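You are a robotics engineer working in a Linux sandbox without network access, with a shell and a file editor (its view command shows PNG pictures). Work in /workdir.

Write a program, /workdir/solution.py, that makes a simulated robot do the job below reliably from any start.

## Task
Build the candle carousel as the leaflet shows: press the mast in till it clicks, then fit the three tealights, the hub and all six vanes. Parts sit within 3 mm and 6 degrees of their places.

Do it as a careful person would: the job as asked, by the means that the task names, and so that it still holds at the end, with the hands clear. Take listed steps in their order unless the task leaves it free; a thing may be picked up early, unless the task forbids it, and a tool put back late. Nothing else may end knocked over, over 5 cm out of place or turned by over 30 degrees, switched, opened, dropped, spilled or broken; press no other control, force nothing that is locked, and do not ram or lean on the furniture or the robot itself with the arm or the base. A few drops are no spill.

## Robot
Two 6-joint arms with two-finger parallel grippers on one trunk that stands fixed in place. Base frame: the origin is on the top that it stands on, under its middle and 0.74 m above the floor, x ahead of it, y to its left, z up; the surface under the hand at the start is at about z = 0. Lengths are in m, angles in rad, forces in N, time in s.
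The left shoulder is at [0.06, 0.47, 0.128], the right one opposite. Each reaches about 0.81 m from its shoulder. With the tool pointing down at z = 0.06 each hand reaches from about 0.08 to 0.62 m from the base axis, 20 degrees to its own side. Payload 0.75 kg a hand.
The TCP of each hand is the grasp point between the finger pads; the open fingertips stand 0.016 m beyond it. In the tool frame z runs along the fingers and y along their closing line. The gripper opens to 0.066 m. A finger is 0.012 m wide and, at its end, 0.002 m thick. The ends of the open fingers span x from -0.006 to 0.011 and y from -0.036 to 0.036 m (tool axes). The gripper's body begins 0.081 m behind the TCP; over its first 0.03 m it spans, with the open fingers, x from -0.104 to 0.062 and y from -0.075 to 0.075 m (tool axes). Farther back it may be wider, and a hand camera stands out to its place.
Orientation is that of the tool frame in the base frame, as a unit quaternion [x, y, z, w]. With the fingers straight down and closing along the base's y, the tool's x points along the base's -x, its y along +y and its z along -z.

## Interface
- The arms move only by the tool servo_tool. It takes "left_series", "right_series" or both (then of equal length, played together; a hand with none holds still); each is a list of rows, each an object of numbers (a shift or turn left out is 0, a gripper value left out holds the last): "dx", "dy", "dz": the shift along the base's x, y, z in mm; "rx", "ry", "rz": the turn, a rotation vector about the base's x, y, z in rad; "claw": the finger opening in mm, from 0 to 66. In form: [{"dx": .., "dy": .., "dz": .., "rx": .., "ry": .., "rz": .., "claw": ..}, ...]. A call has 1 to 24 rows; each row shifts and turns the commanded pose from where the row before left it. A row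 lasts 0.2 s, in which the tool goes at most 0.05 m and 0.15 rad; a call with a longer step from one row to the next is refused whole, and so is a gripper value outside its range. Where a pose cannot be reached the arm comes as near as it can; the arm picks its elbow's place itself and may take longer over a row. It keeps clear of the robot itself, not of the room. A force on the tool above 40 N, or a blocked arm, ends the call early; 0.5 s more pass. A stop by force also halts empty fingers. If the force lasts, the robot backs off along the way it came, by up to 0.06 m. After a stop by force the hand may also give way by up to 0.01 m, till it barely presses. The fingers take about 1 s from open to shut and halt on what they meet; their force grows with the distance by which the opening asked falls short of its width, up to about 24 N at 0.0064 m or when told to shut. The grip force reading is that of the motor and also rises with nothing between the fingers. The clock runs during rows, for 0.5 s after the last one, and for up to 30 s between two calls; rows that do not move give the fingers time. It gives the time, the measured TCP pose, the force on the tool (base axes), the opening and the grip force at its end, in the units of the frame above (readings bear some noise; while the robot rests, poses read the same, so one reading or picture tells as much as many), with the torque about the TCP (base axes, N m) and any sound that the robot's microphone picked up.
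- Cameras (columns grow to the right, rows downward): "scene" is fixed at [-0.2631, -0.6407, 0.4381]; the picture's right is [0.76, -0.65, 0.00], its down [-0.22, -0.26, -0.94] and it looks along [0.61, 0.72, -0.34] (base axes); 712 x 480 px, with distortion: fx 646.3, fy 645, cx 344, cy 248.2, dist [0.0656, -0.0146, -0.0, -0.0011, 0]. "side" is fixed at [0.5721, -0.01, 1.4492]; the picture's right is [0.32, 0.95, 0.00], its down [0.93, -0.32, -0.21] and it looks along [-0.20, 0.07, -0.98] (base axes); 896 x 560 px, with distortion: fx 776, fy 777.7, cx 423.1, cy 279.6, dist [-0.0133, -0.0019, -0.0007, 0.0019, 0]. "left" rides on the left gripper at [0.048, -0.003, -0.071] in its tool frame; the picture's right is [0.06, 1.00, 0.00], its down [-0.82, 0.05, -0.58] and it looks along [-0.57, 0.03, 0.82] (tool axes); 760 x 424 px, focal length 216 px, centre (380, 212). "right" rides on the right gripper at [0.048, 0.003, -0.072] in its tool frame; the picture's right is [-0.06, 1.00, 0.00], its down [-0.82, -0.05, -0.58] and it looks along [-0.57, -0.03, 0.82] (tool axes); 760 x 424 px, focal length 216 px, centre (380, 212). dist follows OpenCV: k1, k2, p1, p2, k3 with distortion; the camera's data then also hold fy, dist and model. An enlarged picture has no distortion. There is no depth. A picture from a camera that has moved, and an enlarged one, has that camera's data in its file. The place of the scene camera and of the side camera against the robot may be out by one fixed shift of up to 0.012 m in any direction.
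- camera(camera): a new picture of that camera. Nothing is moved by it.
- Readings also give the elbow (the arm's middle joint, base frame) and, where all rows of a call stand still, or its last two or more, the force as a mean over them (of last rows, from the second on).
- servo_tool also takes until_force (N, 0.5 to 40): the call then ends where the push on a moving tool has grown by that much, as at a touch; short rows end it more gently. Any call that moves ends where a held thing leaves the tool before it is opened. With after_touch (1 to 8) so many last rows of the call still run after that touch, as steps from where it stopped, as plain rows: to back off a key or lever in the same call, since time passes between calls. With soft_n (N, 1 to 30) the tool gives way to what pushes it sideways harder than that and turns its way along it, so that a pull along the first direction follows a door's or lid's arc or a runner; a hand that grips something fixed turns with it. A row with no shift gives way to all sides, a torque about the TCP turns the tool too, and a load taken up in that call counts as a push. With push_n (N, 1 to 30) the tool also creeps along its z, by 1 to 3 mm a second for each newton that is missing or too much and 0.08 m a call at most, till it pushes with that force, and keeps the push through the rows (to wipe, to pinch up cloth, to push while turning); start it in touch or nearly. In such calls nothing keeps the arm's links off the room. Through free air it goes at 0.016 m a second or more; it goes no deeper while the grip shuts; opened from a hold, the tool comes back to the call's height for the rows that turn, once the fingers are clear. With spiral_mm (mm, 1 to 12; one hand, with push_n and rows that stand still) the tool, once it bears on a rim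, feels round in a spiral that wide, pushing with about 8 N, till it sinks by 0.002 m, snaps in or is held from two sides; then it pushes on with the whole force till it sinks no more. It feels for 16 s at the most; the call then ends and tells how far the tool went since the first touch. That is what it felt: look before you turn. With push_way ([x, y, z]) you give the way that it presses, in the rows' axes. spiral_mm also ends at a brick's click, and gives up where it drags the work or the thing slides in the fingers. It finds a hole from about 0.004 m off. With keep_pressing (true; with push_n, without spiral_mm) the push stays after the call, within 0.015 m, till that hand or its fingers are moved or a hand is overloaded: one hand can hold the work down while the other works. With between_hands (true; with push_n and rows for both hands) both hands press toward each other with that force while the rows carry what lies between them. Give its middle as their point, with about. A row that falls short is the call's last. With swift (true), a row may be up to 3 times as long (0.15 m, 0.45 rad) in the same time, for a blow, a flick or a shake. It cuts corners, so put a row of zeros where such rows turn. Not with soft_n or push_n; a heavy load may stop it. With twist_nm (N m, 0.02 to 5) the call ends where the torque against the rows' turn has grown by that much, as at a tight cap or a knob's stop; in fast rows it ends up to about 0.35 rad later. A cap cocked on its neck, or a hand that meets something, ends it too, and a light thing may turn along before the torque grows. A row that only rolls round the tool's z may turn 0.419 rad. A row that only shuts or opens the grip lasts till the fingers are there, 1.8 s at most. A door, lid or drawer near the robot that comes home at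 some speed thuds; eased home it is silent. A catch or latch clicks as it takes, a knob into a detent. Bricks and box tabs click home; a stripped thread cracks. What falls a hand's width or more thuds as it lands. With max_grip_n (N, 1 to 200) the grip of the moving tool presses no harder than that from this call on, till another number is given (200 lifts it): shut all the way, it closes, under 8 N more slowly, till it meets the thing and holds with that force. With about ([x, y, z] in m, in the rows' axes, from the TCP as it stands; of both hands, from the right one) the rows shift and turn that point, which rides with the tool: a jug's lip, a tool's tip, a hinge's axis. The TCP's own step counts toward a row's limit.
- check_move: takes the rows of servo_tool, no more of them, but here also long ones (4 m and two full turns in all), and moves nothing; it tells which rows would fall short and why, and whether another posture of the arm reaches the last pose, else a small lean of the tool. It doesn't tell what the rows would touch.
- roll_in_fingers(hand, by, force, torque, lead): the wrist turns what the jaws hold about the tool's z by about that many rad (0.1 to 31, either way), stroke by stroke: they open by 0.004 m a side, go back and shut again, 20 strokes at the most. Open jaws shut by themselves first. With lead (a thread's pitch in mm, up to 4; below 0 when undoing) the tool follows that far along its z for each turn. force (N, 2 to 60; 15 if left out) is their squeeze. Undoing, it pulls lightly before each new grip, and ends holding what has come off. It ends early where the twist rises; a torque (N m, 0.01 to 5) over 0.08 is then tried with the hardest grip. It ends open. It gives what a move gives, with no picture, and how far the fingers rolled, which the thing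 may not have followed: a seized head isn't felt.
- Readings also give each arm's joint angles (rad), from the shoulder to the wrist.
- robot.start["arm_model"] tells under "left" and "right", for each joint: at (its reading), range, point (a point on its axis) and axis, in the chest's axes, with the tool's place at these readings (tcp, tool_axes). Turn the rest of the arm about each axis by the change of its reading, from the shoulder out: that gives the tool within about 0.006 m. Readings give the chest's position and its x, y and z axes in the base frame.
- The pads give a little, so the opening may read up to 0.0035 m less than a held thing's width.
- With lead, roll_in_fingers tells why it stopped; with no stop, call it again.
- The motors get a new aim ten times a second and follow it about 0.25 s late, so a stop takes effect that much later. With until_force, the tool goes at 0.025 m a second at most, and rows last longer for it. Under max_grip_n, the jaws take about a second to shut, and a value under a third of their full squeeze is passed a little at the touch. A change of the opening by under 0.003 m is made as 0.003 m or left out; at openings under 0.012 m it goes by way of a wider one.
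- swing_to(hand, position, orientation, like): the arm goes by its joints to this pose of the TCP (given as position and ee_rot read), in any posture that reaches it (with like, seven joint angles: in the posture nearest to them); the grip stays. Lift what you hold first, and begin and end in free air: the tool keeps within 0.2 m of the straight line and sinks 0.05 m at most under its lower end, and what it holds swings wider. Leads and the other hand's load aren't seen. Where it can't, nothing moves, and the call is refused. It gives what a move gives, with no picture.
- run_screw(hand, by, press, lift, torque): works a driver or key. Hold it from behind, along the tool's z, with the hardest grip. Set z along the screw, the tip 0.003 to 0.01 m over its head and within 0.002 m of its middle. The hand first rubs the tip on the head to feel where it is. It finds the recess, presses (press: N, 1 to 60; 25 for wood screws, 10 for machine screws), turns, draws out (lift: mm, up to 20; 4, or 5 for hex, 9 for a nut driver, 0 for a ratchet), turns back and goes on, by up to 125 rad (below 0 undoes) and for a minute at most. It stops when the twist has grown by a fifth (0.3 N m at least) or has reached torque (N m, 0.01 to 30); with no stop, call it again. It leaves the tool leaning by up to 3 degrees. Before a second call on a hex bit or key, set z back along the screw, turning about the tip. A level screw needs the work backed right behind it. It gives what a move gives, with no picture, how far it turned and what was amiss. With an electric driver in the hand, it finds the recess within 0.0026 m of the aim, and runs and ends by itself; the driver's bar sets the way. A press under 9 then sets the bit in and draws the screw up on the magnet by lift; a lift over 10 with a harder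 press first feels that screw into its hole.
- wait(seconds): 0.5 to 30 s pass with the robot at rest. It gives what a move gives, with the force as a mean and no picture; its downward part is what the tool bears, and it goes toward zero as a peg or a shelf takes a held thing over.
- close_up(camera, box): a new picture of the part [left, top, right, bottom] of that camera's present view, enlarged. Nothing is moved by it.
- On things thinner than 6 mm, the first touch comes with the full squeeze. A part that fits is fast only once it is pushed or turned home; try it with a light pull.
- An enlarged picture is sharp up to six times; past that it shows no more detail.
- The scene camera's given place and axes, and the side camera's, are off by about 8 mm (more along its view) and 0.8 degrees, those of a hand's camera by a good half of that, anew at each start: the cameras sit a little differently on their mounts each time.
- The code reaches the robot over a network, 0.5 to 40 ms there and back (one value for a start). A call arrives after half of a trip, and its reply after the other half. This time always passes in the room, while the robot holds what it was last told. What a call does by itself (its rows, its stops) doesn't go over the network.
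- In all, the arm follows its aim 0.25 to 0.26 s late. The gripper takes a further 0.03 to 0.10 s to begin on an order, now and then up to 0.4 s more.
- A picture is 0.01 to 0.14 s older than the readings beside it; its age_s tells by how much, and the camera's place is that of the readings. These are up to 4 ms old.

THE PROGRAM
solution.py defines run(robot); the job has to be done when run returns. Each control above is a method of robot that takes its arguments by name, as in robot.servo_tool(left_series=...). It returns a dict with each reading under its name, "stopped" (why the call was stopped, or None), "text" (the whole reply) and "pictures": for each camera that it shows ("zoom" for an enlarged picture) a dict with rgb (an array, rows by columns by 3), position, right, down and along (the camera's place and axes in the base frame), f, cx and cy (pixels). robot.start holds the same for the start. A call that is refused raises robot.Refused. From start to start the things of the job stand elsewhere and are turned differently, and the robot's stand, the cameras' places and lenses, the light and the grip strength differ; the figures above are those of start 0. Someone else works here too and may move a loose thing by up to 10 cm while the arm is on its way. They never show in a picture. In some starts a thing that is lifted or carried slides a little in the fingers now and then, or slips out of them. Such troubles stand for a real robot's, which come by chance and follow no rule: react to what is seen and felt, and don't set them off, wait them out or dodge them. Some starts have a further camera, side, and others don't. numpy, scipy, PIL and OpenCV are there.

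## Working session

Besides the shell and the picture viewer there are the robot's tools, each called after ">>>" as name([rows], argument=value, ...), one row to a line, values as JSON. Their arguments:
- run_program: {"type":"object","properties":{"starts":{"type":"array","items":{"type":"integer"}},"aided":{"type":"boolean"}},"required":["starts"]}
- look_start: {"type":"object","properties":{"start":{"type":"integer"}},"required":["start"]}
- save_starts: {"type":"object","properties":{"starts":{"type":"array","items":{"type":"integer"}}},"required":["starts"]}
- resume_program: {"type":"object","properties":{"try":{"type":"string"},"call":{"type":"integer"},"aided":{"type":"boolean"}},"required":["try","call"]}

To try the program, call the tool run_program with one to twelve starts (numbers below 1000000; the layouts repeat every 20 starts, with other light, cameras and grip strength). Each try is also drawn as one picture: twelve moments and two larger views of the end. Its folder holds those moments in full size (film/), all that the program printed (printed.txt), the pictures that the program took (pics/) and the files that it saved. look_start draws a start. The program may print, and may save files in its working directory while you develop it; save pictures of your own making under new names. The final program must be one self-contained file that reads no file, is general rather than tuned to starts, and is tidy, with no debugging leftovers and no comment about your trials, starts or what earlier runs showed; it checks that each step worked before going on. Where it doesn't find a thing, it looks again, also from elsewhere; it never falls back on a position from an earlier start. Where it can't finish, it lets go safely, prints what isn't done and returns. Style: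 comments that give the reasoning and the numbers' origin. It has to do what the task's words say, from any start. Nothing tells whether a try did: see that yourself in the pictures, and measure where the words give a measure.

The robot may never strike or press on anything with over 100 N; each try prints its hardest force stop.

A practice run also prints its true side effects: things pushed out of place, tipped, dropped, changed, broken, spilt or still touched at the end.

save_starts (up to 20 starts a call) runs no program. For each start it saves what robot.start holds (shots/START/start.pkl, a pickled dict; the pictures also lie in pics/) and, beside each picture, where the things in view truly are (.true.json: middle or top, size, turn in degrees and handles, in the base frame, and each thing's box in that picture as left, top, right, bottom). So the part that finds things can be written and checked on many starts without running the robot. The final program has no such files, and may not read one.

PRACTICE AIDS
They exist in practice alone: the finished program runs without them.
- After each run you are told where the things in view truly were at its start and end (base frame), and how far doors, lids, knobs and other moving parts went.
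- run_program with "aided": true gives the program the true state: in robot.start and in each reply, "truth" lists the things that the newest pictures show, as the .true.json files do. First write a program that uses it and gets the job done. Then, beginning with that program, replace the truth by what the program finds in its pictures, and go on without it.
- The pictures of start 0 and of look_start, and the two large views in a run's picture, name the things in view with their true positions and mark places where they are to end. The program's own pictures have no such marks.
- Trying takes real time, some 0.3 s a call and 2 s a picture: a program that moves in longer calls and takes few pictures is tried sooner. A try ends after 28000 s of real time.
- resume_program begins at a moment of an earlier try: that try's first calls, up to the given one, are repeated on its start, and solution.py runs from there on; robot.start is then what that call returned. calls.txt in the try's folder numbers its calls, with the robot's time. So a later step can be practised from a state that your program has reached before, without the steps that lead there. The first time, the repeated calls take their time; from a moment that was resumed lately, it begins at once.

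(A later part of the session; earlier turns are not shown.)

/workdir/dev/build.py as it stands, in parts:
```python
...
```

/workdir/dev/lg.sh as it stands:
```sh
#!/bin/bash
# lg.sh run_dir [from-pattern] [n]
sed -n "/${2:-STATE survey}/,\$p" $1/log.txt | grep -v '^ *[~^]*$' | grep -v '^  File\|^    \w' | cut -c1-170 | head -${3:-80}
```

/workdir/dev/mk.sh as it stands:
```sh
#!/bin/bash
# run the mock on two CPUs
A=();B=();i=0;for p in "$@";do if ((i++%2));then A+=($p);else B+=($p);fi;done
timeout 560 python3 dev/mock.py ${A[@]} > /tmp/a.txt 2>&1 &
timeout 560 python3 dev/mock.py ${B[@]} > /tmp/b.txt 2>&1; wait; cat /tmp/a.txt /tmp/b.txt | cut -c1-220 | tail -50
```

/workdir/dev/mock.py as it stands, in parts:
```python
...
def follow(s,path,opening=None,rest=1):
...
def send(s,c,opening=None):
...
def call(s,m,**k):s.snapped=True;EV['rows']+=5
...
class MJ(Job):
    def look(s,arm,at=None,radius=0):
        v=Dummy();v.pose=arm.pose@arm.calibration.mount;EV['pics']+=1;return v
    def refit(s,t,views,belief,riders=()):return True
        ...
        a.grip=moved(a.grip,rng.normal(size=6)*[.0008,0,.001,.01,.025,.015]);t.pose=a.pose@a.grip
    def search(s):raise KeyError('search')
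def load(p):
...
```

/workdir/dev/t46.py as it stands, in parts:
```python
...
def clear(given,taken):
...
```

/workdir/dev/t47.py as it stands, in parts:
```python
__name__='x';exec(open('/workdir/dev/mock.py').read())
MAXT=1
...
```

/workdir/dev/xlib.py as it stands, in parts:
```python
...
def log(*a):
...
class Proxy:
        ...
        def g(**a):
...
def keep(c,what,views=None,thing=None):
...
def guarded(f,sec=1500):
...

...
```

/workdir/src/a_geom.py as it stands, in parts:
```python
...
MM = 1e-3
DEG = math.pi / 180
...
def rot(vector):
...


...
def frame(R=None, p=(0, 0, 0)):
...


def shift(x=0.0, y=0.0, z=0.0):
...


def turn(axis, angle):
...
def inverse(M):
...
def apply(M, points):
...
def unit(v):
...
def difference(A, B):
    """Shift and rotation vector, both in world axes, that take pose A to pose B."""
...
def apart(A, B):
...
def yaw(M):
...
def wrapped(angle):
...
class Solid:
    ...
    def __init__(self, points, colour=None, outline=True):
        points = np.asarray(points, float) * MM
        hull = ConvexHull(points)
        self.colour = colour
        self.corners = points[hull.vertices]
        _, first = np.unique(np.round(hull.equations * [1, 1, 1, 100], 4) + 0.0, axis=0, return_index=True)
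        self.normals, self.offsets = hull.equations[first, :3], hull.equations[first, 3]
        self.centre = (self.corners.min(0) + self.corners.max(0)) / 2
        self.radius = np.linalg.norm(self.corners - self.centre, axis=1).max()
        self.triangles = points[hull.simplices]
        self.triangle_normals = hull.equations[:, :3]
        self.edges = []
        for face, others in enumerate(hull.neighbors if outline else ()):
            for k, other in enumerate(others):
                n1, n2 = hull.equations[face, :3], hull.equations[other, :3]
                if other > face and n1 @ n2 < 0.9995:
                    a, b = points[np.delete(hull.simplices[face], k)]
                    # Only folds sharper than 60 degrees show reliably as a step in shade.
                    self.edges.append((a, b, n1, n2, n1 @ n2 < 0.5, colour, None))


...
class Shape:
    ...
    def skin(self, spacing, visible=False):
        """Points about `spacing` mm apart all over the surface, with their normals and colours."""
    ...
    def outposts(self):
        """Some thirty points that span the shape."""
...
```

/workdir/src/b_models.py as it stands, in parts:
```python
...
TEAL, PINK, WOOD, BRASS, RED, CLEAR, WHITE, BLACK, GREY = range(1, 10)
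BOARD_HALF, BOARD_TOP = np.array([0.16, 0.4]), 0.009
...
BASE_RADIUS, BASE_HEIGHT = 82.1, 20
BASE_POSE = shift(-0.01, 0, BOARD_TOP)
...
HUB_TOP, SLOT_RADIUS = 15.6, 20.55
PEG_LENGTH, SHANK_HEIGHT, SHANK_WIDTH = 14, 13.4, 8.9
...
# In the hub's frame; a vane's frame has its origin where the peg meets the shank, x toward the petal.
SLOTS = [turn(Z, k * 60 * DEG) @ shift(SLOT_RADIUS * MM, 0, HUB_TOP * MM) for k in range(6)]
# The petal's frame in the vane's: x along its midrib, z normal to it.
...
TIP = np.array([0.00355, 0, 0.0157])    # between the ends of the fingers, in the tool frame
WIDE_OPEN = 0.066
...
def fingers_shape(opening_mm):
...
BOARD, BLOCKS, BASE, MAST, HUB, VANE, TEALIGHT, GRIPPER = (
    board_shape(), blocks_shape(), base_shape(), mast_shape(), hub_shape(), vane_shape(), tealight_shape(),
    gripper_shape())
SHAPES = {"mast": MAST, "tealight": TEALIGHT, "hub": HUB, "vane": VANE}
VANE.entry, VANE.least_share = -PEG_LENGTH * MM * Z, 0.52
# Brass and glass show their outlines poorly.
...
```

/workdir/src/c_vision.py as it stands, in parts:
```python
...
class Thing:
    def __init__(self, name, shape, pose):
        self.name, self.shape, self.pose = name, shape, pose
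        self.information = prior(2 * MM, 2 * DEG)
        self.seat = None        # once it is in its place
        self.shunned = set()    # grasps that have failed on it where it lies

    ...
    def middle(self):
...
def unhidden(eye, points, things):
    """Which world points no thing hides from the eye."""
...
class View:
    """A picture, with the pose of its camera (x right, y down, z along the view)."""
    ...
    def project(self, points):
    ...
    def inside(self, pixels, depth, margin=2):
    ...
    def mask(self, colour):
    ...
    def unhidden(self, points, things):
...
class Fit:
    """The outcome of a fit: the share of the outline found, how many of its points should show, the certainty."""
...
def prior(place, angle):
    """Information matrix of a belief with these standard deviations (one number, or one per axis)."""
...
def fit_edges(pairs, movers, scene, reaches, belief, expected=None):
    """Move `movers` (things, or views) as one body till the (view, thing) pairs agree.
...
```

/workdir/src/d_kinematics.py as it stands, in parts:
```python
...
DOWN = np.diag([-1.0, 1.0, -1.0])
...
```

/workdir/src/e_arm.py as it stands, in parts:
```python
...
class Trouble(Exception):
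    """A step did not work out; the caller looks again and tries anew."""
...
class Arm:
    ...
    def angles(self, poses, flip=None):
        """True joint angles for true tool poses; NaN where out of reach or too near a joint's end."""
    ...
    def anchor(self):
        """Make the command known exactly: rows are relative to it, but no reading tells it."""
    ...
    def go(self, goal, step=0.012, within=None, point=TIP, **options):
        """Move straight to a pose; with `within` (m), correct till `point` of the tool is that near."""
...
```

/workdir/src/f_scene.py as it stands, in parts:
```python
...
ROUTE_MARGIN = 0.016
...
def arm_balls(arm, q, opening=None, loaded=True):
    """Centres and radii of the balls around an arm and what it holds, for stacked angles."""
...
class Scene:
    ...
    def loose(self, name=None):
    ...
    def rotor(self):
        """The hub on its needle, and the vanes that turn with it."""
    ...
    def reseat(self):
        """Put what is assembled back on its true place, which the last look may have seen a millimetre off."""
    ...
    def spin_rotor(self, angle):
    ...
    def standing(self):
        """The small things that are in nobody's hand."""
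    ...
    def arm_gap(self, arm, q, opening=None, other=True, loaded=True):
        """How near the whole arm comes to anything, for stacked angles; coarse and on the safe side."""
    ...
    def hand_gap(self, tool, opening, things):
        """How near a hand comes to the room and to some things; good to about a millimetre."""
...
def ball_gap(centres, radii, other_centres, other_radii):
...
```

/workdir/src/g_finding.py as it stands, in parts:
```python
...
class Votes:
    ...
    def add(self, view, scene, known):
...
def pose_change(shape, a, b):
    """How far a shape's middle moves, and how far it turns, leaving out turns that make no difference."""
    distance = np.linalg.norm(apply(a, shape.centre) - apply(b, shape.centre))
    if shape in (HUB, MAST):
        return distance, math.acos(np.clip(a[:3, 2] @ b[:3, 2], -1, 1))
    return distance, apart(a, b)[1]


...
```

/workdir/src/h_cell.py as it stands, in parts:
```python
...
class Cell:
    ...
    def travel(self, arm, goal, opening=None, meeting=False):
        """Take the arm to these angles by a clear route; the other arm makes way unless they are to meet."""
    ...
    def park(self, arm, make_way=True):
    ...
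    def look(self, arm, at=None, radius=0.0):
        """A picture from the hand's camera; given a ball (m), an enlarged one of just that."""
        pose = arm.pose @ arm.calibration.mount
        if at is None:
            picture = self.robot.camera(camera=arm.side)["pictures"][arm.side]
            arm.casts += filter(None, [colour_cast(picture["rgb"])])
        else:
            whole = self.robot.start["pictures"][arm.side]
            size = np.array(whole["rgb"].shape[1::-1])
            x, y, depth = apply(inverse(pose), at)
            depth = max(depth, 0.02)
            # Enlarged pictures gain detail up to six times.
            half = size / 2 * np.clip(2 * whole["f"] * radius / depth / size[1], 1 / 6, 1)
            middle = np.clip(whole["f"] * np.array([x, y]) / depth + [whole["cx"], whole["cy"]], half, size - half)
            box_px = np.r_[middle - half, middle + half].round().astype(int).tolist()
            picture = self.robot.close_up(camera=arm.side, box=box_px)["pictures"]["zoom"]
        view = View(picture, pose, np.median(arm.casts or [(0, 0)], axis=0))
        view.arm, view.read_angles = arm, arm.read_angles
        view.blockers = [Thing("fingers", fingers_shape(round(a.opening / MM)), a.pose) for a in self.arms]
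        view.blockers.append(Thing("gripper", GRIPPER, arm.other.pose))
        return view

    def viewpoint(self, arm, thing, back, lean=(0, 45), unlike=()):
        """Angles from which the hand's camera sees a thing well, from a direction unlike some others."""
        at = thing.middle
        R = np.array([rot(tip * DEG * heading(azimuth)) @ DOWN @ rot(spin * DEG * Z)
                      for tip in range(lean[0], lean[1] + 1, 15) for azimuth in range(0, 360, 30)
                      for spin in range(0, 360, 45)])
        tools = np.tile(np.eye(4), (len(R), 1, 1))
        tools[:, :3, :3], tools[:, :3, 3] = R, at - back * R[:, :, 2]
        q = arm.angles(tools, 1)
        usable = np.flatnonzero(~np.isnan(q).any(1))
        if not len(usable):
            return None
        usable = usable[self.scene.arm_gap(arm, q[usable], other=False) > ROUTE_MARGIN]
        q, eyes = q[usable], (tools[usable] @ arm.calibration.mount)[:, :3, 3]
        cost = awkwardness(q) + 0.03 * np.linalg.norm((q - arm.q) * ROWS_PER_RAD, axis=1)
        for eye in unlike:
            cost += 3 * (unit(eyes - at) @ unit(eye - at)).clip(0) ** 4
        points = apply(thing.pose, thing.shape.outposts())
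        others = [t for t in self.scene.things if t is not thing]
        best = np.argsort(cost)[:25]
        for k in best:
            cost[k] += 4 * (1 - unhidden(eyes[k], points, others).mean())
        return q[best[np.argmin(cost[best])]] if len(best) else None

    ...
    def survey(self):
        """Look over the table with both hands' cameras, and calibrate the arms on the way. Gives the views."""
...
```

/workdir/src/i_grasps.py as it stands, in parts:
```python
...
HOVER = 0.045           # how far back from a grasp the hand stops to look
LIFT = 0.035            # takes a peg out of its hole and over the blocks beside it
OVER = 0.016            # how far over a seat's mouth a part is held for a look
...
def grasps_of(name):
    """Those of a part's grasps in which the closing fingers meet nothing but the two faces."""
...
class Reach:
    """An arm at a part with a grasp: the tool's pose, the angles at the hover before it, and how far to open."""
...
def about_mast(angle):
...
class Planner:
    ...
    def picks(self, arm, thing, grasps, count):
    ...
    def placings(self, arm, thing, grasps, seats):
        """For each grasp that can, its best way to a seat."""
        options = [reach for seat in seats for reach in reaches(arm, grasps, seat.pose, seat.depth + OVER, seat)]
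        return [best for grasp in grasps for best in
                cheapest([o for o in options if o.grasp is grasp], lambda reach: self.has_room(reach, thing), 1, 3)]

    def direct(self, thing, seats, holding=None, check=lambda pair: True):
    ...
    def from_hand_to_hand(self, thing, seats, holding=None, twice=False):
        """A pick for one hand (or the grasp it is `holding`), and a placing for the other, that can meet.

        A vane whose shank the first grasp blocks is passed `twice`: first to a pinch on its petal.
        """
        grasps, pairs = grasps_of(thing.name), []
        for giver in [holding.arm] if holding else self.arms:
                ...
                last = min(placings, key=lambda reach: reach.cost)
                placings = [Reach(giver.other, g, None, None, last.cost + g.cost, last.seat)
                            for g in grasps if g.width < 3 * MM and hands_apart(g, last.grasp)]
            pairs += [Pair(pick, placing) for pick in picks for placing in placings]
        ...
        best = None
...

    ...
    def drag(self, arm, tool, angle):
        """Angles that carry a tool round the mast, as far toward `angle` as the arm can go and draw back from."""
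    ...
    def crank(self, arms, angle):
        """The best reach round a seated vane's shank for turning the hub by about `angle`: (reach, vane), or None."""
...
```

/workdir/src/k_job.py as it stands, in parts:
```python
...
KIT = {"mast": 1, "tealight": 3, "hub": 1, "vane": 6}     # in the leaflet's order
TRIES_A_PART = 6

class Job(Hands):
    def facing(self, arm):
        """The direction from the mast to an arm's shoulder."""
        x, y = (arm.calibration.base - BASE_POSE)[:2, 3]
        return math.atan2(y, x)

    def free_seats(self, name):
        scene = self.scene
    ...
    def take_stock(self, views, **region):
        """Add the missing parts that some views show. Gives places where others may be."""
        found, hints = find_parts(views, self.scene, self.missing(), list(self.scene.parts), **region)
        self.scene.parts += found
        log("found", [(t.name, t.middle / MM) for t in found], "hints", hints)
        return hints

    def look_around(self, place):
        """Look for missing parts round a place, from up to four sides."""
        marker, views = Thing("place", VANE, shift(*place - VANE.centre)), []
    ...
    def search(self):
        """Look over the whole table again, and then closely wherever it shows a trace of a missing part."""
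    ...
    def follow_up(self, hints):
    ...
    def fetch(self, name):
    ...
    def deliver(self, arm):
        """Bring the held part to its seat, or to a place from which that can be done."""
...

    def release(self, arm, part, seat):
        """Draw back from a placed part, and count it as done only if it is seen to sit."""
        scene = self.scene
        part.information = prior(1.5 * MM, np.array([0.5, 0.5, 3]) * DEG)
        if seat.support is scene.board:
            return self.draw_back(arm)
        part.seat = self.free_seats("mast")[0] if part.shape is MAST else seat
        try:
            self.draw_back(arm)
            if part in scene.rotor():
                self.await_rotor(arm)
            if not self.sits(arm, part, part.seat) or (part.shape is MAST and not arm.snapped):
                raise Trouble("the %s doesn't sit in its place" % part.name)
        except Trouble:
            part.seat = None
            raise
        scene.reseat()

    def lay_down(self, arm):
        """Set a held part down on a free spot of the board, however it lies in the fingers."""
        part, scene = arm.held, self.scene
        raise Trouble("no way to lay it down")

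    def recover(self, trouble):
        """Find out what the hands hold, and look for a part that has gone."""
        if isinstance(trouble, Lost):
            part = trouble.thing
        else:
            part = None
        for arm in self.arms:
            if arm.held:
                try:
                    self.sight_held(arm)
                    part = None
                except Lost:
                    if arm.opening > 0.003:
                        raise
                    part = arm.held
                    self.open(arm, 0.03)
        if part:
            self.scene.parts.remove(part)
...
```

```bash
cd /workdir
python3 - <<'E'
import re
def sub(f,a,b,n=1):
    s=open(f).read();assert s.count(a)>=1,(f,a);open(f,'w').write(s.replace(a,b) if n==0 else s.replace(a,b,n))
sub('src/a_geom.py','''        self.centre = (self.corners.min(0) + self.corners.max(0)) / 2
        self.radius = np.linalg.norm(self.corners - self.centre, axis=1).max()
        rows = []''','''        self.centre = (self.corners.min(0) + self.corners.max(0)) / 2
        self.radius = np.linalg.norm(self.corners - self.centre, axis=1).max()
        self.datum = self.centre    # the point by which its place is judged
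        rows = []''')
sub('src/b_models.py','''SLOTS = [turn(Z, k * 60 * DEG) @ shift(SLOT_RADIUS * MM, 0, HUB_TOP * MM) for k in range(6)]''',
'''# The peg's 0.4 mm of play lets the petal droop. Put in so, a vane also doesn't jam as the hub tips under it.
SLOTS = [turn(Z, k * 60 * DEG) @ shift(SLOT_RADIUS * MM, 0, HUB_TOP * MM) @ turn(Y, 1.5 * DEG) for k in range(6)]''')
sub('src/b_models.py','VANE.entry, VANE.least_share = -PEG_LENGTH * MM * Z, 0.52','VANE.entry, VANE.datum, VANE.least_share = -PEG_LENGTH * MM * Z, np.zeros(3), 0.52')
sub('src/g_finding.py','''    """How far a shape's middle moves, and how far it turns, leaving out turns that make no difference."""
    distance = np.linalg.norm(apply(a, shape.centre) - apply(b, shape.centre))''','''    """How far a shape moves, and how far it turns, leaving out turns that make no difference."""
    distance = np.linalg.norm(apply(a, shape.datum) - apply(b, shape.datum))''')
sub('src/c_vision.py','''        self.shunned = set() ''','''        self.doubtful = False   # in its place, but not seen to be quite home
        self.shunned = set() ''')
E
cat > src/j_hands.py <<'E'
# --------------------------------------------------------------------------
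# Picking up, handing over and putting in place, each checked by eye
# --------------------------------------------------------------------------

POSTURE_DOUBT = prior(np.array([1, 1, 0.7]) * MM, 0.5 * DEG)    # how far two postures of the calibrated arms disagree
EMPTY = 0.4 * MM        # shut fingers read less than this; on a petal they read 0.8 mm


class Lost(Trouble):
    """A part is not where it was believed to be."""

    def __init__(self, thing):
        super().__init__("the %s is not where it was" % thing.name)
        self.thing = thing


def loosened(information, by):
    """A belief after some more doubt has come in."""
    return np.linalg.inv(np.linalg.inv(information + prior(0.005, 0.15)) + np.linalg.inv(by))


def turned_belief(information, R):
    both = np.kron(np.eye(2), R)
    return both @ information @ both.T


def is_home(thing, seat):
    """Within the 3 mm and 6 degrees allowed, less the error of a measurement (and a vane's droop)."""
    distance, angle = pose_change(thing.shape, seat.pose, thing.pose)
    log("off seat", thing.name, "%.1f mm %.1f deg" % (distance / MM, angle / DEG), difference(seat.pose, thing.pose)[:3] / MM)
    if thing.shape is VANE:
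        return distance < 1.8 * MM and angle < 4 * DEG
    return distance < 2.7 * MM and angle < 5 * DEG


def in_slot(thing, seat):
    """Whether a vane has its peg at least partly in a slot."""
    distance, angle = pose_change(thing.shape, seat.pose, thing.pose)
    return thing.shape is VANE and distance < PEG_LENGTH * MM and angle < 20 * DEG


def rotor_spin(view, rotor, held):
    """How far the rotor is turned from where it is believed to be, by where the petals' pink shows."""
    points, _, colours = VANE.skin(6, True)
    spins = np.arange(0, 360, 2) * DEG
    petals = np.array([apply(rotor[0].pose @ turn(Z, spin) @ SLOTS[0], points[colours == PINK]) for spin in spins])
    pixels, depth = view.project(petals)
    seen = view.inside(pixels, depth)
    seen[seen] = view.unhidden(petals[seen], held)
    x, y = np.moveaxis(np.clip(pixels, 0, view.size - 1).astype(int), -1, 0)
    pink = ((view.mask(PINK)[y, x] / 255 - 0.4) * seen).mean(1)
    # Pink counts for a turn where a slot has a vane, and against it where it has none.
    filled = [round(yaw(vane.seat.local) / (60 * DEG)) % 6 for vane in rotor[1:]]
    score = sum(np.roll(pink, -30 * k) * (1 if k in filled else -0.5) for k in range(6))
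    log("rotor", "%.0f %.2f %.2f" % (wrapped(spins[np.argmax(score)]) / DEG, score.max(), score[0]))
    # A turn that explains the picture hardly better is no reason to give up the belief.
    return wrapped(spins[np.argmax(score + 0.15 * (np.abs(wrapped(spins)) < 20 * DEG))])


class Hands(Cell):
    def __init__(self, robot):
        super().__init__(robot)
        self.planner = Planner(self.scene)

    def close_look(self, arm, thing):
        return self.look(arm, thing.middle, thing.shape.radius + 0.008)

    def refit(self, thing, views, belief, riders=()):
        """Fit a thing near where it is believed to be, then farther off; tells whether it is there."""
        movers, things = [thing, *riders], self.scene.things
        expected = [mover.pose for mover in movers]
        best = Fit(), expected, belief
        for reaches, belief in (((3, 2, 1.5, 1), belief), ((10, 7, 4, 2.5, 1.5, 1), loosened(belief, prior(0.006, 0.15)))):
            for mover, pose in zip(movers, expected):
                mover.pose = pose
            fit = fit_edges([(view, thing) for view in views], movers, things, reaches, belief)
            if fit.share > best[0].share + 0.1 * (best[0].share > thing.shape.least_share):
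                best = fit, [mover.pose for mover in movers], belief
            if fit.share > 0.8:
                break
        fit, poses, belief = best
        found = fit.share > thing.shape.least_share and fit.count >= 25
        log("refit", thing.name, "share %.2f" % fit.share, fit.count, difference(expected[0], poses[0]) / [MM, MM, MM, DEG, DEG, DEG])
        for mover, pose in zip(movers, poses if found else expected):
            mover.pose = pose
        if found:
            thing.information = fit.information + belief
        keep(self, "view", views, thing)
        return found

    def sight(self, arm, thing):
        return self.refit(thing, [self.close_look(arm, thing)], loosened(thing.information, POSTURE_DOUBT))

    def sight_held(self, arm, view=None):
        """Measure how the part lies in the fingers: they fix it across their faces, but it may slide between them."""
        thing, view = arm.held, view or self.close_look(arm, arm.held)
        belief = turned_belief(prior(np.array([1, 0.5, 1]) * MM, np.array([2, 4, 2]) * DEG), arm.pose[:3, :3])
        for swung in (0, 20, -20, 40, -40) if arm.opening > EMPTY else (0,):
            thing.pose = arm.pose @ shift(*TIP) @ turn(Y, swung * DEG) @ shift(*-TIP) @ arm.grip
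            if self.refit(thing, [view], belief):
                arm.grip = inverse(arm.pose) @ thing.pose
                return
        thing.pose = arm.pose @ arm.grip
        raise Lost(thing)

    def sight_rotor(self, arm, view=None):
        """Measure the hub on its needle, where it tips by two degrees and spins at a touch. Gives its turn."""
        scene = self.scene
        scene.reseat()
        hub, *vanes = scene.rotor()
        before = yaw(hub.pose)
        view = view or self.close_look(arm, hub)
        belief = prior(1 * MM, np.array([1.5, 1.5, 6]) * DEG)
        if vanes:
            spin = rotor_spin(self.look(arm), scene.rotor(), [a.held for a in self.arms if a.held])
            spins = [0, spin] if abs(spin) < 10 * DEG else [spin]
        else:
            spins = np.array([0, 15, -15, 30]) * DEG
        agreement = []
        for spin in spins:
            trial = [Thing(t.name, t.shape, about_mast(spin) @ t.pose) for t in scene.rotor()]
            others = [t for t in scene.things if t not in scene.rotor()]
            agreement.append(fit_edges([(view, trial[0])], trial, others + trial, (3, 2, 1.5), belief).agreement)
        scene.spin_rotor(spins[np.argmax(np.array(agreement) + 0.02 * (np.array(spins) == 0))])
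        self.refit(hub, [view], belief, vanes)
        hub.seat.local = shift(*hub.seat.local[:3, 3]) @ turn(Z, yaw(hub.pose))
        return wrapped(yaw(hub.pose) - before)

    def await_rotor(self, arm):
        """Watch the hub till it has come to rest."""
        for count in range(10):
            if count:
                arm.call(self.robot.wait, seconds=1.0)
            if abs(self.sight_rotor(arm)) < (2 if count else 4) * DEG:
                break
        self.scene.reseat()

    def shut(self, arm, width):
        """Close the fingers; tells whether they have met something of this width."""
        arm.send(np.array([arm.command] * 2), 0.0)
        log("shut on", "%.1f of %.1f" % (arm.opening / MM, width / MM), arm.reply[arm.side + "_finger_force"])
        # The pads give by up to 3.5 mm.
        return max(width - 0.0045, EMPTY) < arm.opening < width + 0.003

    def open(self, arm, opening):
        arm.held = None
        arm.send(np.array([arm.command] * 2), opening)

    def let_go(self, arm, opening):
        self.open(arm, opening)
        self.draw_back(arm)

    def draw_back(self, arm):
        arm.go(arm.pose @ shift(z=-0.012), 0.006, rest=0)
        arm.go(arm.pose @ shift(z=0.012 - HOVER), 0.02)

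    def reach_in(self, reach, thing):
        """From the hover, bring the open fingers round a part. Tells whether they have got there."""
        arm, tool = reach.arm, thing.pose @ reach.grasp.hold
        arm.go(tool @ shift(z=-0.014), 0.02, within=1 * MM)
        arm.go(tool, 0.006, within=1.3 * MM)
        log("at grasp", (apply(arm.pose, TIP) - apply(tool, TIP)) / MM)
        return arm.miss(tool) < 3 * MM

    def take(self, reach, thing):
        arm = reach.arm
        if not (self.reach_in(reach, thing) and self.shut(arm, reach.grasp.width)):
            thing.shunned.add((arm, reach.grasp))
            self.let_go(arm, reach.opening)
            raise Trouble("the fingers missed the " + thing.name)
        # The closing fingers draw the part to their middle.
        grip = inverse(arm.pose) @ thing.pose
        grip[1, 3] -= apply(grip @ reach.grasp.hold, TIP)[1]
        arm.held, arm.grip, arm.grasp = thing, grip, reach.grasp
        thing.pose = arm.pose @ grip

    def pick(self, reach, thing):
        arm, planned = reach.arm, thing.pose
        self.travel(arm, reach.hover, reach.opening)
        if not self.sight(arm, thing):
            raise Lost(thing)
        distance, angle = apart(planned @ reach.grasp.hold, thing.pose @ reach.grasp.hold)
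        if distance > 0.005 or angle > 8 * DEG:
            raise Trouble("the %s has shifted" % thing.name)
        self.take(reach, thing)
        arm.go(shift(z=0.004) @ arm.pose, 0.004, rest=0)
        arm.go(shift(z=LIFT - 0.004) @ arm.pose, 0.012)
        self.sight_held(arm)

    def hand_over(self, giving, taking):
        giver, taker, thing = giving.arm, taking.arm, giving.arm.held
        self.travel(giver, giving.hover)
        self.travel(taker, taking.hover, taking.opening, meeting=True)
        if not self.sight(taker, thing):
            raise Lost(thing)
        giver.grip = inverse(giver.pose) @ thing.pose
        self.take(taking, thing)
        self.let_go(giver, giving.opening)
        self.sight_held(taker)

    def aim(self, arm, seat):
        """One picture of the held part and its seat: what is off in the calibration then cancels."""
        scene, thing, over, support = self.scene, arm.held, arm.pose, seat.support
        scene.reseat()
        if thing.shape is HUB and support.shape is MAST:
            # The hub hides the needle below it, so draw it aside, away from the camera.
            with contextlib.suppress(Trouble):
                arm.go(shift(*-0.042 * unit(over[:3, 0] * [1, 1, 0]) + 0.005 * Z) @ over, 0.02)
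        view = self.look(arm, (apply(seat.pose, thing.shape.entry) + thing.middle) / 2, 0.065)
        self.sight_held(arm, view)
        if support.shape is HUB:
            if abs(self.sight_rotor(arm, view)) > 10 * DEG:
                raise Trouble("the hub has turned")
            # The peg will right the hub; and should it have drawn the hub up, it has to push it down again.
            seen, known = (apply(pose, HUB_TOP * MM * Z) for pose in (support.pose, support.seat.pose))
            support.pose = shift(*np.clip(seen - known, -0.002, 0.002)) @ support.seat.pose
        elif support is not scene.board:
            # Where it is too much hidden, its known place is good to a millimetre as well.
            self.refit(support, [view], prior(np.array([1, 1, 0.5]) * MM, 0.2 * DEG))

    def lower(self, arm, seat, height, step, within=None):
        """Take the held part to this height over its seat. Gives the height that it has got to."""
        point = apply(arm.grip, arm.held.shape.entry)
        goal = shift(z=height) @ seat.pose @ inverse(arm.grip)
        arm.go(goal, step, within, point)
        miss = apply(arm.pose, point) - apply(goal, point)
        log("lowered to", "%.0f" % (height / MM), miss / MM, difference(goal, arm.pose)[3:] / DEG, arm.reply[arm.side + "_contact_force"])
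        return height + miss[2]

    def enter(self, arm, seat):
        """Get the held part a little way into its seat; if it stays on the rim, look and aim again."""
        for _ in range(4):
            self.aim(arm, seat)
            if np.linalg.norm((arm.held.pose - seat.pose)[:2, 3]) > 0.01:
                self.lower(arm, seat, seat.depth + OVER, 0.02)
            self.lower(arm, seat, seat.depth + 0.003, 0.008, 0.9 * MM)
            # The arm gives about 1 mm per newton, so a part on the rim is pressed with some 6 N only.
            if self.lower(arm, seat, max(seat.depth - 0.007, -0.001), 0.003) < max(seat.depth - 0.003, 0.003):
                return
            self.lower(arm, seat, seat.depth + 0.01, 0.006)
        raise Trouble("the %s doesn't go in" % arm.held.name)

    def push_down(self, arm, seat):
        """Aim below the seat, which presses by as many newtons as millimetres, till the part is down."""
        # A vane jams at any height at which it is let go, and the hub tips away under it by a millimetre.
        for below in (0.003, 0.007) if arm.held.shape is VANE else (0.001, 0.005):
            if self.lower(arm, seat, -below, 0.003) < 0.001:
                break

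    def press_home(self, arm):
        """Push the mast down till its catch is heard; such a push fit takes 30 N at the most."""
        for force in (18, 24, 30):
            if not arm.snapped:
                arm.call(self.robot.servo_tool, **{arm.side + "_series": [{}] * 7}, push_n=force, push_way=[0, 0, -1])
        arm.anchor()

    def place(self, reach):
        """Put the held part in its seat and open the fingers."""
        arm, seat, thing = reach.arm, reach.seat, reach.arm.held
        self.travel(arm, reach.hover)
        arm.snapped = False
        self.enter(arm, seat)
        # From here on the part is safer let go than drawn out again.
        with contextlib.suppress(Trouble):
            if thing.shape is MAST:
                self.lower(arm, seat, -0.001, 0.003)
                self.press_home(arm)
            elif seat.depth > 0.007:
                self.push_down(arm, seat)
        self.open(arm, reach.opening)
        thing.pose, thing.shunned = seat.pose, set()

    def press_again(self, vane):
        """Push a vane on into its slot; pulling it out would lift the hub off with it. Gives the arm."""
        grasps = [g for g in grasps_of("vane") if g.seats]
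        reach = min((r for arm in self.arms for r in self.planner.picks(arm, vane, grasps, 1)),
                    key=lambda r: r.cost, default=None)
        if not reach:
            raise Trouble("a vane that stands too high is out of reach")
        arm, local = reach.arm, inverse(vane.seat.pose) @ vane.pose
        self.travel(arm, reach.hover, reach.opening)
        if abs(self.sight_rotor(arm)) > 10 * DEG:
            raise Trouble("the hub has turned")
        vane.pose = vane.seat.pose @ local
        self.sight(arm, vane)
        self.take(reach, vane)
        with contextlib.suppress(Trouble):
            self.lower(arm, vane.seat, -0.007, 0.003)
        self.let_go(arm, reach.opening)
        return arm

    def second_look(self, arm, thing, views):
        """Add a close view of a thing from another side."""
        for arm in (arm, arm.other):
            goal = self.viewpoint(arm, thing, 0.07, unlike=[view.pose[:3, 3] for view in views])
            if goal is not None and not arm.held:
                with contextlib.suppress(Trouble):
                    self.travel(arm, goal)
                    return views.append(self.seat_look(arm, thing))

    def seat_look(self, arm, thing):
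        """A close view of a seated part; of a vane, together with the hub."""
        if thing.shape is VANE:
            return self.look(arm, apply(thing.pose, 0.02 * X), 0.075)
        return self.close_look(arm, thing)

    def sits(self, arm, thing):
        """Whether a part is home in its seat. Raises Lost if it is gone."""
        views = [self.seat_look(arm, thing)]
        for again in (False, True):
            self.scene.reseat()
            if again:
                self.second_look(arm, thing, views)
            if thing.shape is VANE:     # it is judged against the hub as the same picture shows it
                views = views[-1:]
                self.sight_rotor(views[0].arm, views[0])
            found = self.refit(thing, views, prior(1.5 * MM, 2 * DEG))
            if found and is_home(thing, thing.seat):
                return True
        if not found:
            raise Lost(thing)
        return False

    def drag_rotor(self, arm, angle):
        """With the open fingers round a seated vane, turn the hub. Caged so, it neither jams nor runs on."""
        path, done = self.planner.drag(arm, arm.pose, angle)
        log("drag", angle / DEG, done / DEG)
        if len(path):
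            for q in path[[len(path) // 2, -1]]:
                if ball_gap(*arm_balls(arm, q), *arm_balls(arm.other, arm.other.q)) < 0.06:
                    self.park(arm.other, make_way=False)
            arm.follow(path, rest=2)
            self.scene.spin_rotor(done)

    def turn_rotor(self, arms, angle):
        reach = self.planner.crank(arms, angle)
        if not reach:
            raise Trouble("the hub can't be turned")
        arm = reach.arm
        if arm.other.held:
            self.park(arm.other)
        self.travel(arm, reach.hover, reach.opening)
        if abs(self.sight_rotor(arm)) > 10 * DEG:
            raise Trouble("the hub has turned")
        if self.reach_in(reach, reach.vane):
            self.drag_rotor(arm, angle)
        self.draw_back(arm)
        self.await_rotor(arm)
E
python3 - <<'E'
s=open('/workdir/src/k_job.py').read()
head=s[:s.index('    def release(self, arm, part, seat):')]
head=head.replace('''class Job(Hands):
    def facing''','''class Job(Hands):
    def __init__(self, robot):
        super().__init__(robot)
        self.leads = []             # places where a part has gone missing
        self.inspected = set()      # kinds of parts that have been seen complete

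    def facing''')
head=head.replace('''        self.scene.parts += found
''','''        self.scene.parts += found
        for part in found:
            if part.name == "tealight" or part.name == "vane" and self.scene.rotor():
                part.seat = next((seat for seat in self.free_seats(part.name)
                                  if not seat.spin and (is_home(part, seat) or in_slot(part, seat))), None)
''')
tail='''    def release(self, arm, part, seat):
        """Draw back from a placed part, and count it as done only if it is seen to sit."""
        scene = self.scene
        part.information = prior(1.5 * MM, np.array([0.5, 0.5, 3]) * DEG)
        if seat.support is not scene.board and (part.shape is not MAST or arm.snapped):
            part.seat = self.free_seats("mast")[0] if part.shape is MAST else seat
        self.draw_back(arm)
        if part in scene.rotor():
            self.await_rotor(arm)
        if part.seat and part.shape is MAST:
            # Once it has clicked it is locked, and must not be pulled at whatever the picture says.
            with contextlib.suppress(Lost):
                part.doubtful = not self.sits(arm, part)
        elif part.seat:
            self.check(arm, part)
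        scene.reseat()

    def check(self, arm, part):
        """See to it that a seated part is home, or else no longer counts as seated."""
        for presses_left in (2, 1, 0):
            part.doubtful = not self.sits(arm, part)
            if part.doubtful and not in_slot(part, part.seat):
                part.seat = None
                raise Trouble("the %s doesn't sit in its place" % part.name)
            if not (part.doubtful and presses_left):
                return
            with contextlib.suppress(Trouble):
                arm = self.press_again(part)

    def inspect(self, name):
        """Look over all the parts of a kind once more: fitting one may have disturbed another."""
        parts = self.scene.seated(name)
        for part in parts:
            # The camera mostly has the next one in view as well.
            arm = next((arm for arm in self.arms if self.in_view(arm, part)), None)
            for arm in () if arm else sorted(self.arms, key=lambda arm: np.linalg.norm(arm.pose[:3, 3] - part.middle)):
                goal = self.viewpoint(arm, part, 0.1)
                if goal is not None:
                    self.travel(arm, goal, WIDE_OPEN)
                    break
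            self.check(arm, part)
            self.scene.reseat()
        self.inspected.add(name)

    def in_view(self, arm, part):
        view = self.blind_view(arm)
        points = apply(part.pose, part.shape.outposts())
        pixels, depth = view.project(points)
        seen = view.inside(pixels, depth, 20) & view.unhidden(points, [t for t in self.scene.things if t is not part])
        return np.linalg.norm(view.pose[:3, 3] - part.middle) < 0.27 and seen.mean() > 0.55

    def lay_down(self, arm):
        """Set the held part down on a free spot of the board, however it lies in the fingers."""
        part, scene = arm.held, self.scene
        others = cKDTree(np.vstack([apply(t.pose, t.shape.skin(6)[0])[:, :2] for t in scene.standing()]))
        options = []
        for x, y, spin, lean in itertools.product((-0.12, -0.06, 0, 0.06), np.arange(-0.36, 0.37, 0.04),
                                                  range(0, 360, 45), (0, 30)):
            tool = frame(rot(spin * DEG * Z) @ DOWN @ rot(lean * DEG * Y), (x, y, 0))
            points = apply(tool, np.vstack([apply(arm.grip, part.shape.outposts()), TIP]))
            # Room all round lets it be picked up again; the lower it can be let go, the better.
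            room = min(others.query(points[:, :2])[0].min(), (BOARD_HALF - np.abs(points[:, :2])).min() + 0.01,
                       np.linalg.norm(points[:, :2] - BASE_POSE[:2, 3], axis=1).min() - BASE_RADIUS * MM)
            tool[2, 3] = BOARD_TOP + 0.002 - points[:, 2].min()
            options.append((np.ptp(points[:, 2]) - 2 * min(room, 0.03) + 0.02 * abs(y), tool))
        for _, tool in sorted(options, key=lambda option: option[0]):
            q = arm.angles(np.array([shift(z=0.08) @ tool, tool, tool @ shift(z=-HOVER)]), 1)
            if (np.abs(q - q[1]).max() < 0.8 and scene.arm_gap(arm, q[:1], other=False)[0] > ROUTE_MARGIN
                    and scene.hand_gap(tool, WIDE_OPEN, scene.standing()) > 0):
                break
        else:
            raise Trouble("there is no room to lay the %s down" % part.name)
        self.travel(arm, q[0])
        # Go down by steps, as the part may hang lower than it is believed to.
        for height in np.linspace(0.07, 0, 8):
            arm.go(shift(z=height) @ tool, 0.005)
            if arm.pose[2, 3] > tool[2, 3] + height + 0.004:
                break
        self.let_go(arm, min(arm.opening + 0.025, WIDE_OPEN))
        self.write_off(part)

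    def write_off(self, part):
        """Forget where a part is, and note where to look for it."""
        scene = self.scene
        for thing in scene.rotor() if part.shape is HUB and part.seat else [part]:
            scene.parts.remove(thing)
        self.leads.append(np.r_[part.middle[:2], 0.025])

    def get_clear(self):
        """After a step has broken off, take the hands straight out of any tight place."""
        for arm in sorted(self.arms, key=lambda arm: bool(arm.held)):
            if self.scene.arm_gap(arm, arm.q[None])[0] < 0:
                with contextlib.suppress(Trouble):
                    if not arm.held:
                        self.let_go(arm, min(arm.opening + 0.004, WIDE_OPEN))
                    elif self.scene.arm_gap(arm, arm.q[None], other=False)[0] < 0:
                        arm.go(shift(z=0.02) @ arm.pose, 0.006)

    def resume(self, arm):
        """Go on with the part that a hand should hold; it may have slid, or slipped out."""
        part = arm.held
        try:
            self.sight_held(arm)
        except Lost:
            if arm.opening > EMPTY:
                return self.lay_down(arm)
            self.open(arm, 0.03)
            self.inspected.clear()      # it may have fallen on what was finished
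            return self.write_off(part)
        self.deliver(arm)

    def advance(self, name):
        """Do what comes next toward having all parts of a kind in place."""
        holder = next((arm for arm in self.arms if arm.held), None)
        if holder:
            self.resume(holder)
        elif self.leads:
            self.look_around(self.leads.pop())
        elif len(self.scene.seated(name)) == KIT[name]:
            self.inspect(name)
        elif self.scene.loose(name):
            self.deliver(self.fetch(name))
        else:
            self.search()

    def next_step(self, tries):
        for name, count in KIT.items():
            complete = len(self.scene.seated(name)) == count
            if not complete or (count > 1 and name not in self.inspected):
                if tries[name] < TRIES_A_PART * count + 8:
                    return name
                if not complete and name != "tealight":     # the other parts don't rest on these
                    break
        return None

    def assemble(self):
        tries = collections.Counter()
        while name := self.next_step(tries):
            tries[name] += 1
            try:
                self.advance(name)
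            except Trouble as trouble:
                log("TROUBLE", traceback.format_exc(limit=-3))
                if isinstance(trouble, Lost) and all(arm.held is not trouble.thing for arm in self.arms):
                    self.write_off(trouble.thing)
                self.get_clear()
            keep(self, "%s%d" % (name, len(self.scene.seated(name))))

    def build(self):
        self.follow_up(self.take_stock(self.survey()))
        keep(self, "survey")
        self.assemble()

    def finish(self):
        """Leave the hands empty and clear of the work, and say what is not done."""
        for arm in self.arms:
            with contextlib.suppress(Trouble):
                if arm.held:
                    self.lay_down(arm)
        for arm in self.arms:
            with contextlib.suppress(Trouble):
                self.park(arm)
        for name, count in KIT.items():
            seated = self.scene.seated(name)
            if len(seated) < count:
                print("Not done: %d of %d %s(s) not fitted." % (count - len(seated), count, name))
            if any(part.doubtful for part in seated):
                print("Not sure: a %s may not be quite home." % name)


def run(robot):
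    job = Job(robot)
    try:
        job.build()
    except Trouble as trouble:
        print("Stopped early:", trouble)
    job.finish()
'''
open('/workdir/src/k_job.py','w').write(head+tail)
s=open('/workdir/src/h_cell.py').read()
a=s.index("        view = View(picture, pose, np.median");b=s.index("    def viewpoint")
s=s[:a]+'''        return self.view_of(arm, picture)

    def view_of(self, arm, picture):
        view = View(picture, arm.pose @ arm.calibration.mount, np.median(arm.casts or [(0, 0)], axis=0))
        view.arm, view.read_angles = arm, arm.read_angles
        view.blockers = [Thing("fingers", fingers_shape(round(a.opening / MM)), a.pose) for a in self.arms]
        view.blockers.append(Thing("gripper", GRIPPER, arm.other.pose))
        return view

    def in_view(self, arm, thing):
        """Whether a hand's camera would show a thing well from where it is."""
        view = self.view_of(arm, self.robot.start["pictures"][arm.side])
        points = apply(thing.pose, thing.shape.outposts())
        pixels, depth = view.project(points)
        seen = view.inside(pixels, depth, 20) & view.unhidden(points, [t for t in self.scene.things if t is not thing])
        return np.linalg.norm(view.pose[:3, 3] - thing.middle) < 0.27 and seen.mean() > 0.55

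'''+s[b:]
s=s.replace('''        pose = arm.pose @ arm.calibration.mount
        if at is None:''','''        if at is None:''').replace("apply(inverse(pose), at)","apply(inverse(arm.pose @ arm.calibration.mount), at)")
open('/workdir/src/h_cell.py','w').write(s)
s=open('/workdir/src/k_job.py').read()
a=s.index("    def in_view(self");b=s.index("    def lay_down")
s=s[:a]+s[b:]
s=s.replace('''        parts = self.scene.seated(name)
        for part in parts:
            # The camera mostly has the next one in view as well.
            arm = next((arm for arm in self.arms if self.in_view(arm, part)), None)
            for arm in () if arm else sorted(self.arms, key=lambda arm: np.linalg.norm(arm.pose[:3, 3] - part.middle)):
                goal = self.viewpoint(arm, part, 0.1)
                if goal is not None:
                    self.travel(arm, goal, WIDE_OPEN)
                    break
            self.check(arm, part)
            self.scene.reseat()
        self.inspected.add(name)
''','''        for part in self.scene.seated(name):
            self.check(self.watcher(part), part)
            self.scene.reseat()
        self.inspected.add(name)

    def watcher(self, part):
        """An arm whose camera has a part in view; one is brought there if need be."""
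        arms = sorted(self.arms, key=lambda arm: np.linalg.norm(arm.pose[:3, 3] - part.middle))
        for arm in arms:
            if self.in_view(arm, part):
                return arm
        for arm in arms:
            goal = self.viewpoint(arm, part, 0.1)
            if goal is not None:
                self.travel(arm, goal, WIDE_OPEN)
                return arm
        raise Trouble("the %s can't be looked at" % part.name)
''')
open('/workdir/src/k_job.py','w').write(s)
E
cat > dev/x_full.py <<'E'
_run=run
def run(robot):
    guarded(lambda:_run(Proxy(robot)),3300)
E
cat dev/wd.py dev/off.py; python3 dev/build.py dev/x_full.py
```

```text
import threading, os, sys, time, signal, faulthandler
class Timeout(BaseException): pass
def watchdog(sec):
    def h(*a): raise Timeout()
    try:
        signal.signal(signal.SIGALRM,h);signal.alarm(int(sec))
    except Exception as e: print('no alarm',e)
    def kill():
        time.sleep(sec+60);sys.stdout.flush();os._exit(3)
    threading.Thread(target=kill,daemon=True).start()
"""offline cell from a survey"""
exec(open('/workdir/dev/sv.py').read())
class FakeRobot: pass
def offline(path,cls=None):
    k=int(path.split('start')[1].split('/')[0]);r=FakeRobot();r.start=pickle.load(open(f'/workdir/shots/{k%20}/start.pkl','rb'))
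    c=(cls or Hands)(r);D=pickle.load(open(path,'rb'))
    for a in c.arms:
        a.calibration.nominal_base,a.calibration.nominal_mount,e=D['cal'][a.side];a.calibration.adopt(e)
        a.read_angles=c.posture(a,*PARKED)-a.calibration.offsets
    c.scene.parts+=[Thing(n,SHAPES[n],p) for n,p in pickle.load(open(path+'.found','rb'))]
    return c
def desc(r):return '%s w%.0f lean%.0f c%.2f'%(r.arm.side[0],r.grasp.width*1e3,math.degrees(math.acos(-r.tool[2,2])),r.cost)
built 2805 lines
```

```bash
cd /workdir; cat > dev/ed.py <<'E'
def sub(f,a,b):
    f='/workdir/src/'+f if '/' not in f else f
    s=open(f).read();assert s.count(a)==1,(f,a,s.count(a));open(f,'w').write(s.replace(a,b))
E
python3 - <<'E'
exec(open('/workdir/dev/ed.py').read())
sub('i_grasps.py','''        options = [reach for seat in seats for reach in reaches(arm, grasps, seat.pose, seat.depth + OVER, seat)]
        return [best''','''        options = [reach for seat in seats for reach in reaches(arm, grasps, seat.pose, seat.depth + OVER, seat)]
        for reach in options:
            reach.cost += 2 * ((arm, reach.grasp) in thing.shunned)
        return [best''')
sub('i_grasps.py','''                placings = [Reach(giver.other, g, None, None, last.cost + g.cost, last.seat)
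''','''                placings = [Reach(giver.other, g, None, None, last.cost + g.cost + 2 * ((giver.other, g) in thing.shunned), last.seat)
''')
sub('j_hands.py','''        if not self.sight(taker, thing):
            raise Lost(thing)
        giver.grip''','''        if not self.sight(taker, thing):
            thing.shunned.add((taker, taking.grasp))
            raise Lost(thing)
        giver.grip''')
sub('/workdir/dev/mock.py','''    def search(s)''','''    def in_view(s,a,t):return True
    def search(s)''')
E
dev/mk.sh runs/022_start37/state_survey.pkl runs/022_start34/state_survey.pkl; python3 dev/build.py dev/x_full.py
```

```text
Traceback (most recent call last):
  File "/workdir/dev/mock.py", line 47, in <module>
    try:c.assemble()
        ~~~~~~~~~~^^
  File "/workdir/src/k_job.py", line 283, in assemble
    self.advance(name)
    ~~~~~~~~~~~~^^^^^^
  File "/workdir/src/k_job.py", line 264, in advance
    self.deliver(self.fetch(name))
    ~~~~~~~~~~~~^^^^^^^^^^^^^^^^^^
  File "/workdir/src/k_job.py", line 142, in deliver
    return self.release(arm, part, pair.placing.seat)
           ~~~~~~~~~~~~^^^^^^^^^^^^^^^^^^^^^^^^^^^^^^
  File "/workdir/src/k_job.py", line 159, in release
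    self.check(arm, part)
    ~~~~~~~~~~^^^^^^^^^^^
  File "/workdir/src/k_job.py", line 165, in check
    part.doubtful = not self.sits(arm, part)
                        ~~~~~~~~~^^^^^^^^^^^
  File "/workdir/src/j_hands.py", line 317, in sits
    self.sight_rotor(views[0].arm, views[0])
                     ^^^^^^^^^^^^
AttributeError: 'Dummy' object has no attribute 'arm'
Traceback (most recent call last):
  File "/workdir/dev/mock.py", line 47, in <module>
    try:c.assemble()
        ~~~~~~~~~~^^
  File "/workdir/src/k_job.py", line 283, in assemble
    self.advance(name)
    ~~~~~~~~~~~~^^^^^^
  File "/workdir/src/k_job.py", line 264, in advance
    self.deliver(self.fetch(name))
    ~~~~~~~~~~~~^^^^^^^^^^^^^^^^^^
  File "/workdir/src/k_job.py", line 142, in deliver
    return self.release(arm, part, pair.placing.seat)
           ~~~~~~~~~~~~^^^^^^^^^^^^^^^^^^^^^^^^^^^^^^
  File "/workdir/src/k_job.py", line 159, in release
    self.check(arm, part)
    ~~~~~~~~~~^^^^^^^^^^^
  File "/workdir/src/k_job.py", line 165, in check
    part.doubtful = not self.sits(arm, part)
                        ~~~~~~~~~^^^^^^^^^^^
  File "/workdir/src/j_hands.py", line 317, in sits
    self.sight_rotor(views[0].arm, views[0])
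                     ^^^^^^^^^^^^
AttributeError: 'Dummy' object has no attribute 'arm'
built 2808 lines
```

```bash
cd /workdir; sed -i 's/v=Dummy();v.pose=/v=Dummy();v.arm=arm;v.pose=/' dev/mock.py; dev/mk.sh runs/022_start37/state_survey.pkl runs/022_start34/state_survey.pkl
```

```text
runs/022_start34/state_survey.pkl {'mast': 1, 'tealight': 3, 'hub': 1, 'vane': 6} {'rows': 2055.5, 'pics': 122, 'board': 1, 'meet': 6, 'drag': 1} sim~411 cpu 57
runs/022_start37/state_survey.pkl {'mast': 1, 'tealight': 3, 'hub': 1, 'vane': 6} {'rows': 1631.0, 'pics': 112, 'board': 1, 'meet': 3} sim~326 cpu 39
```

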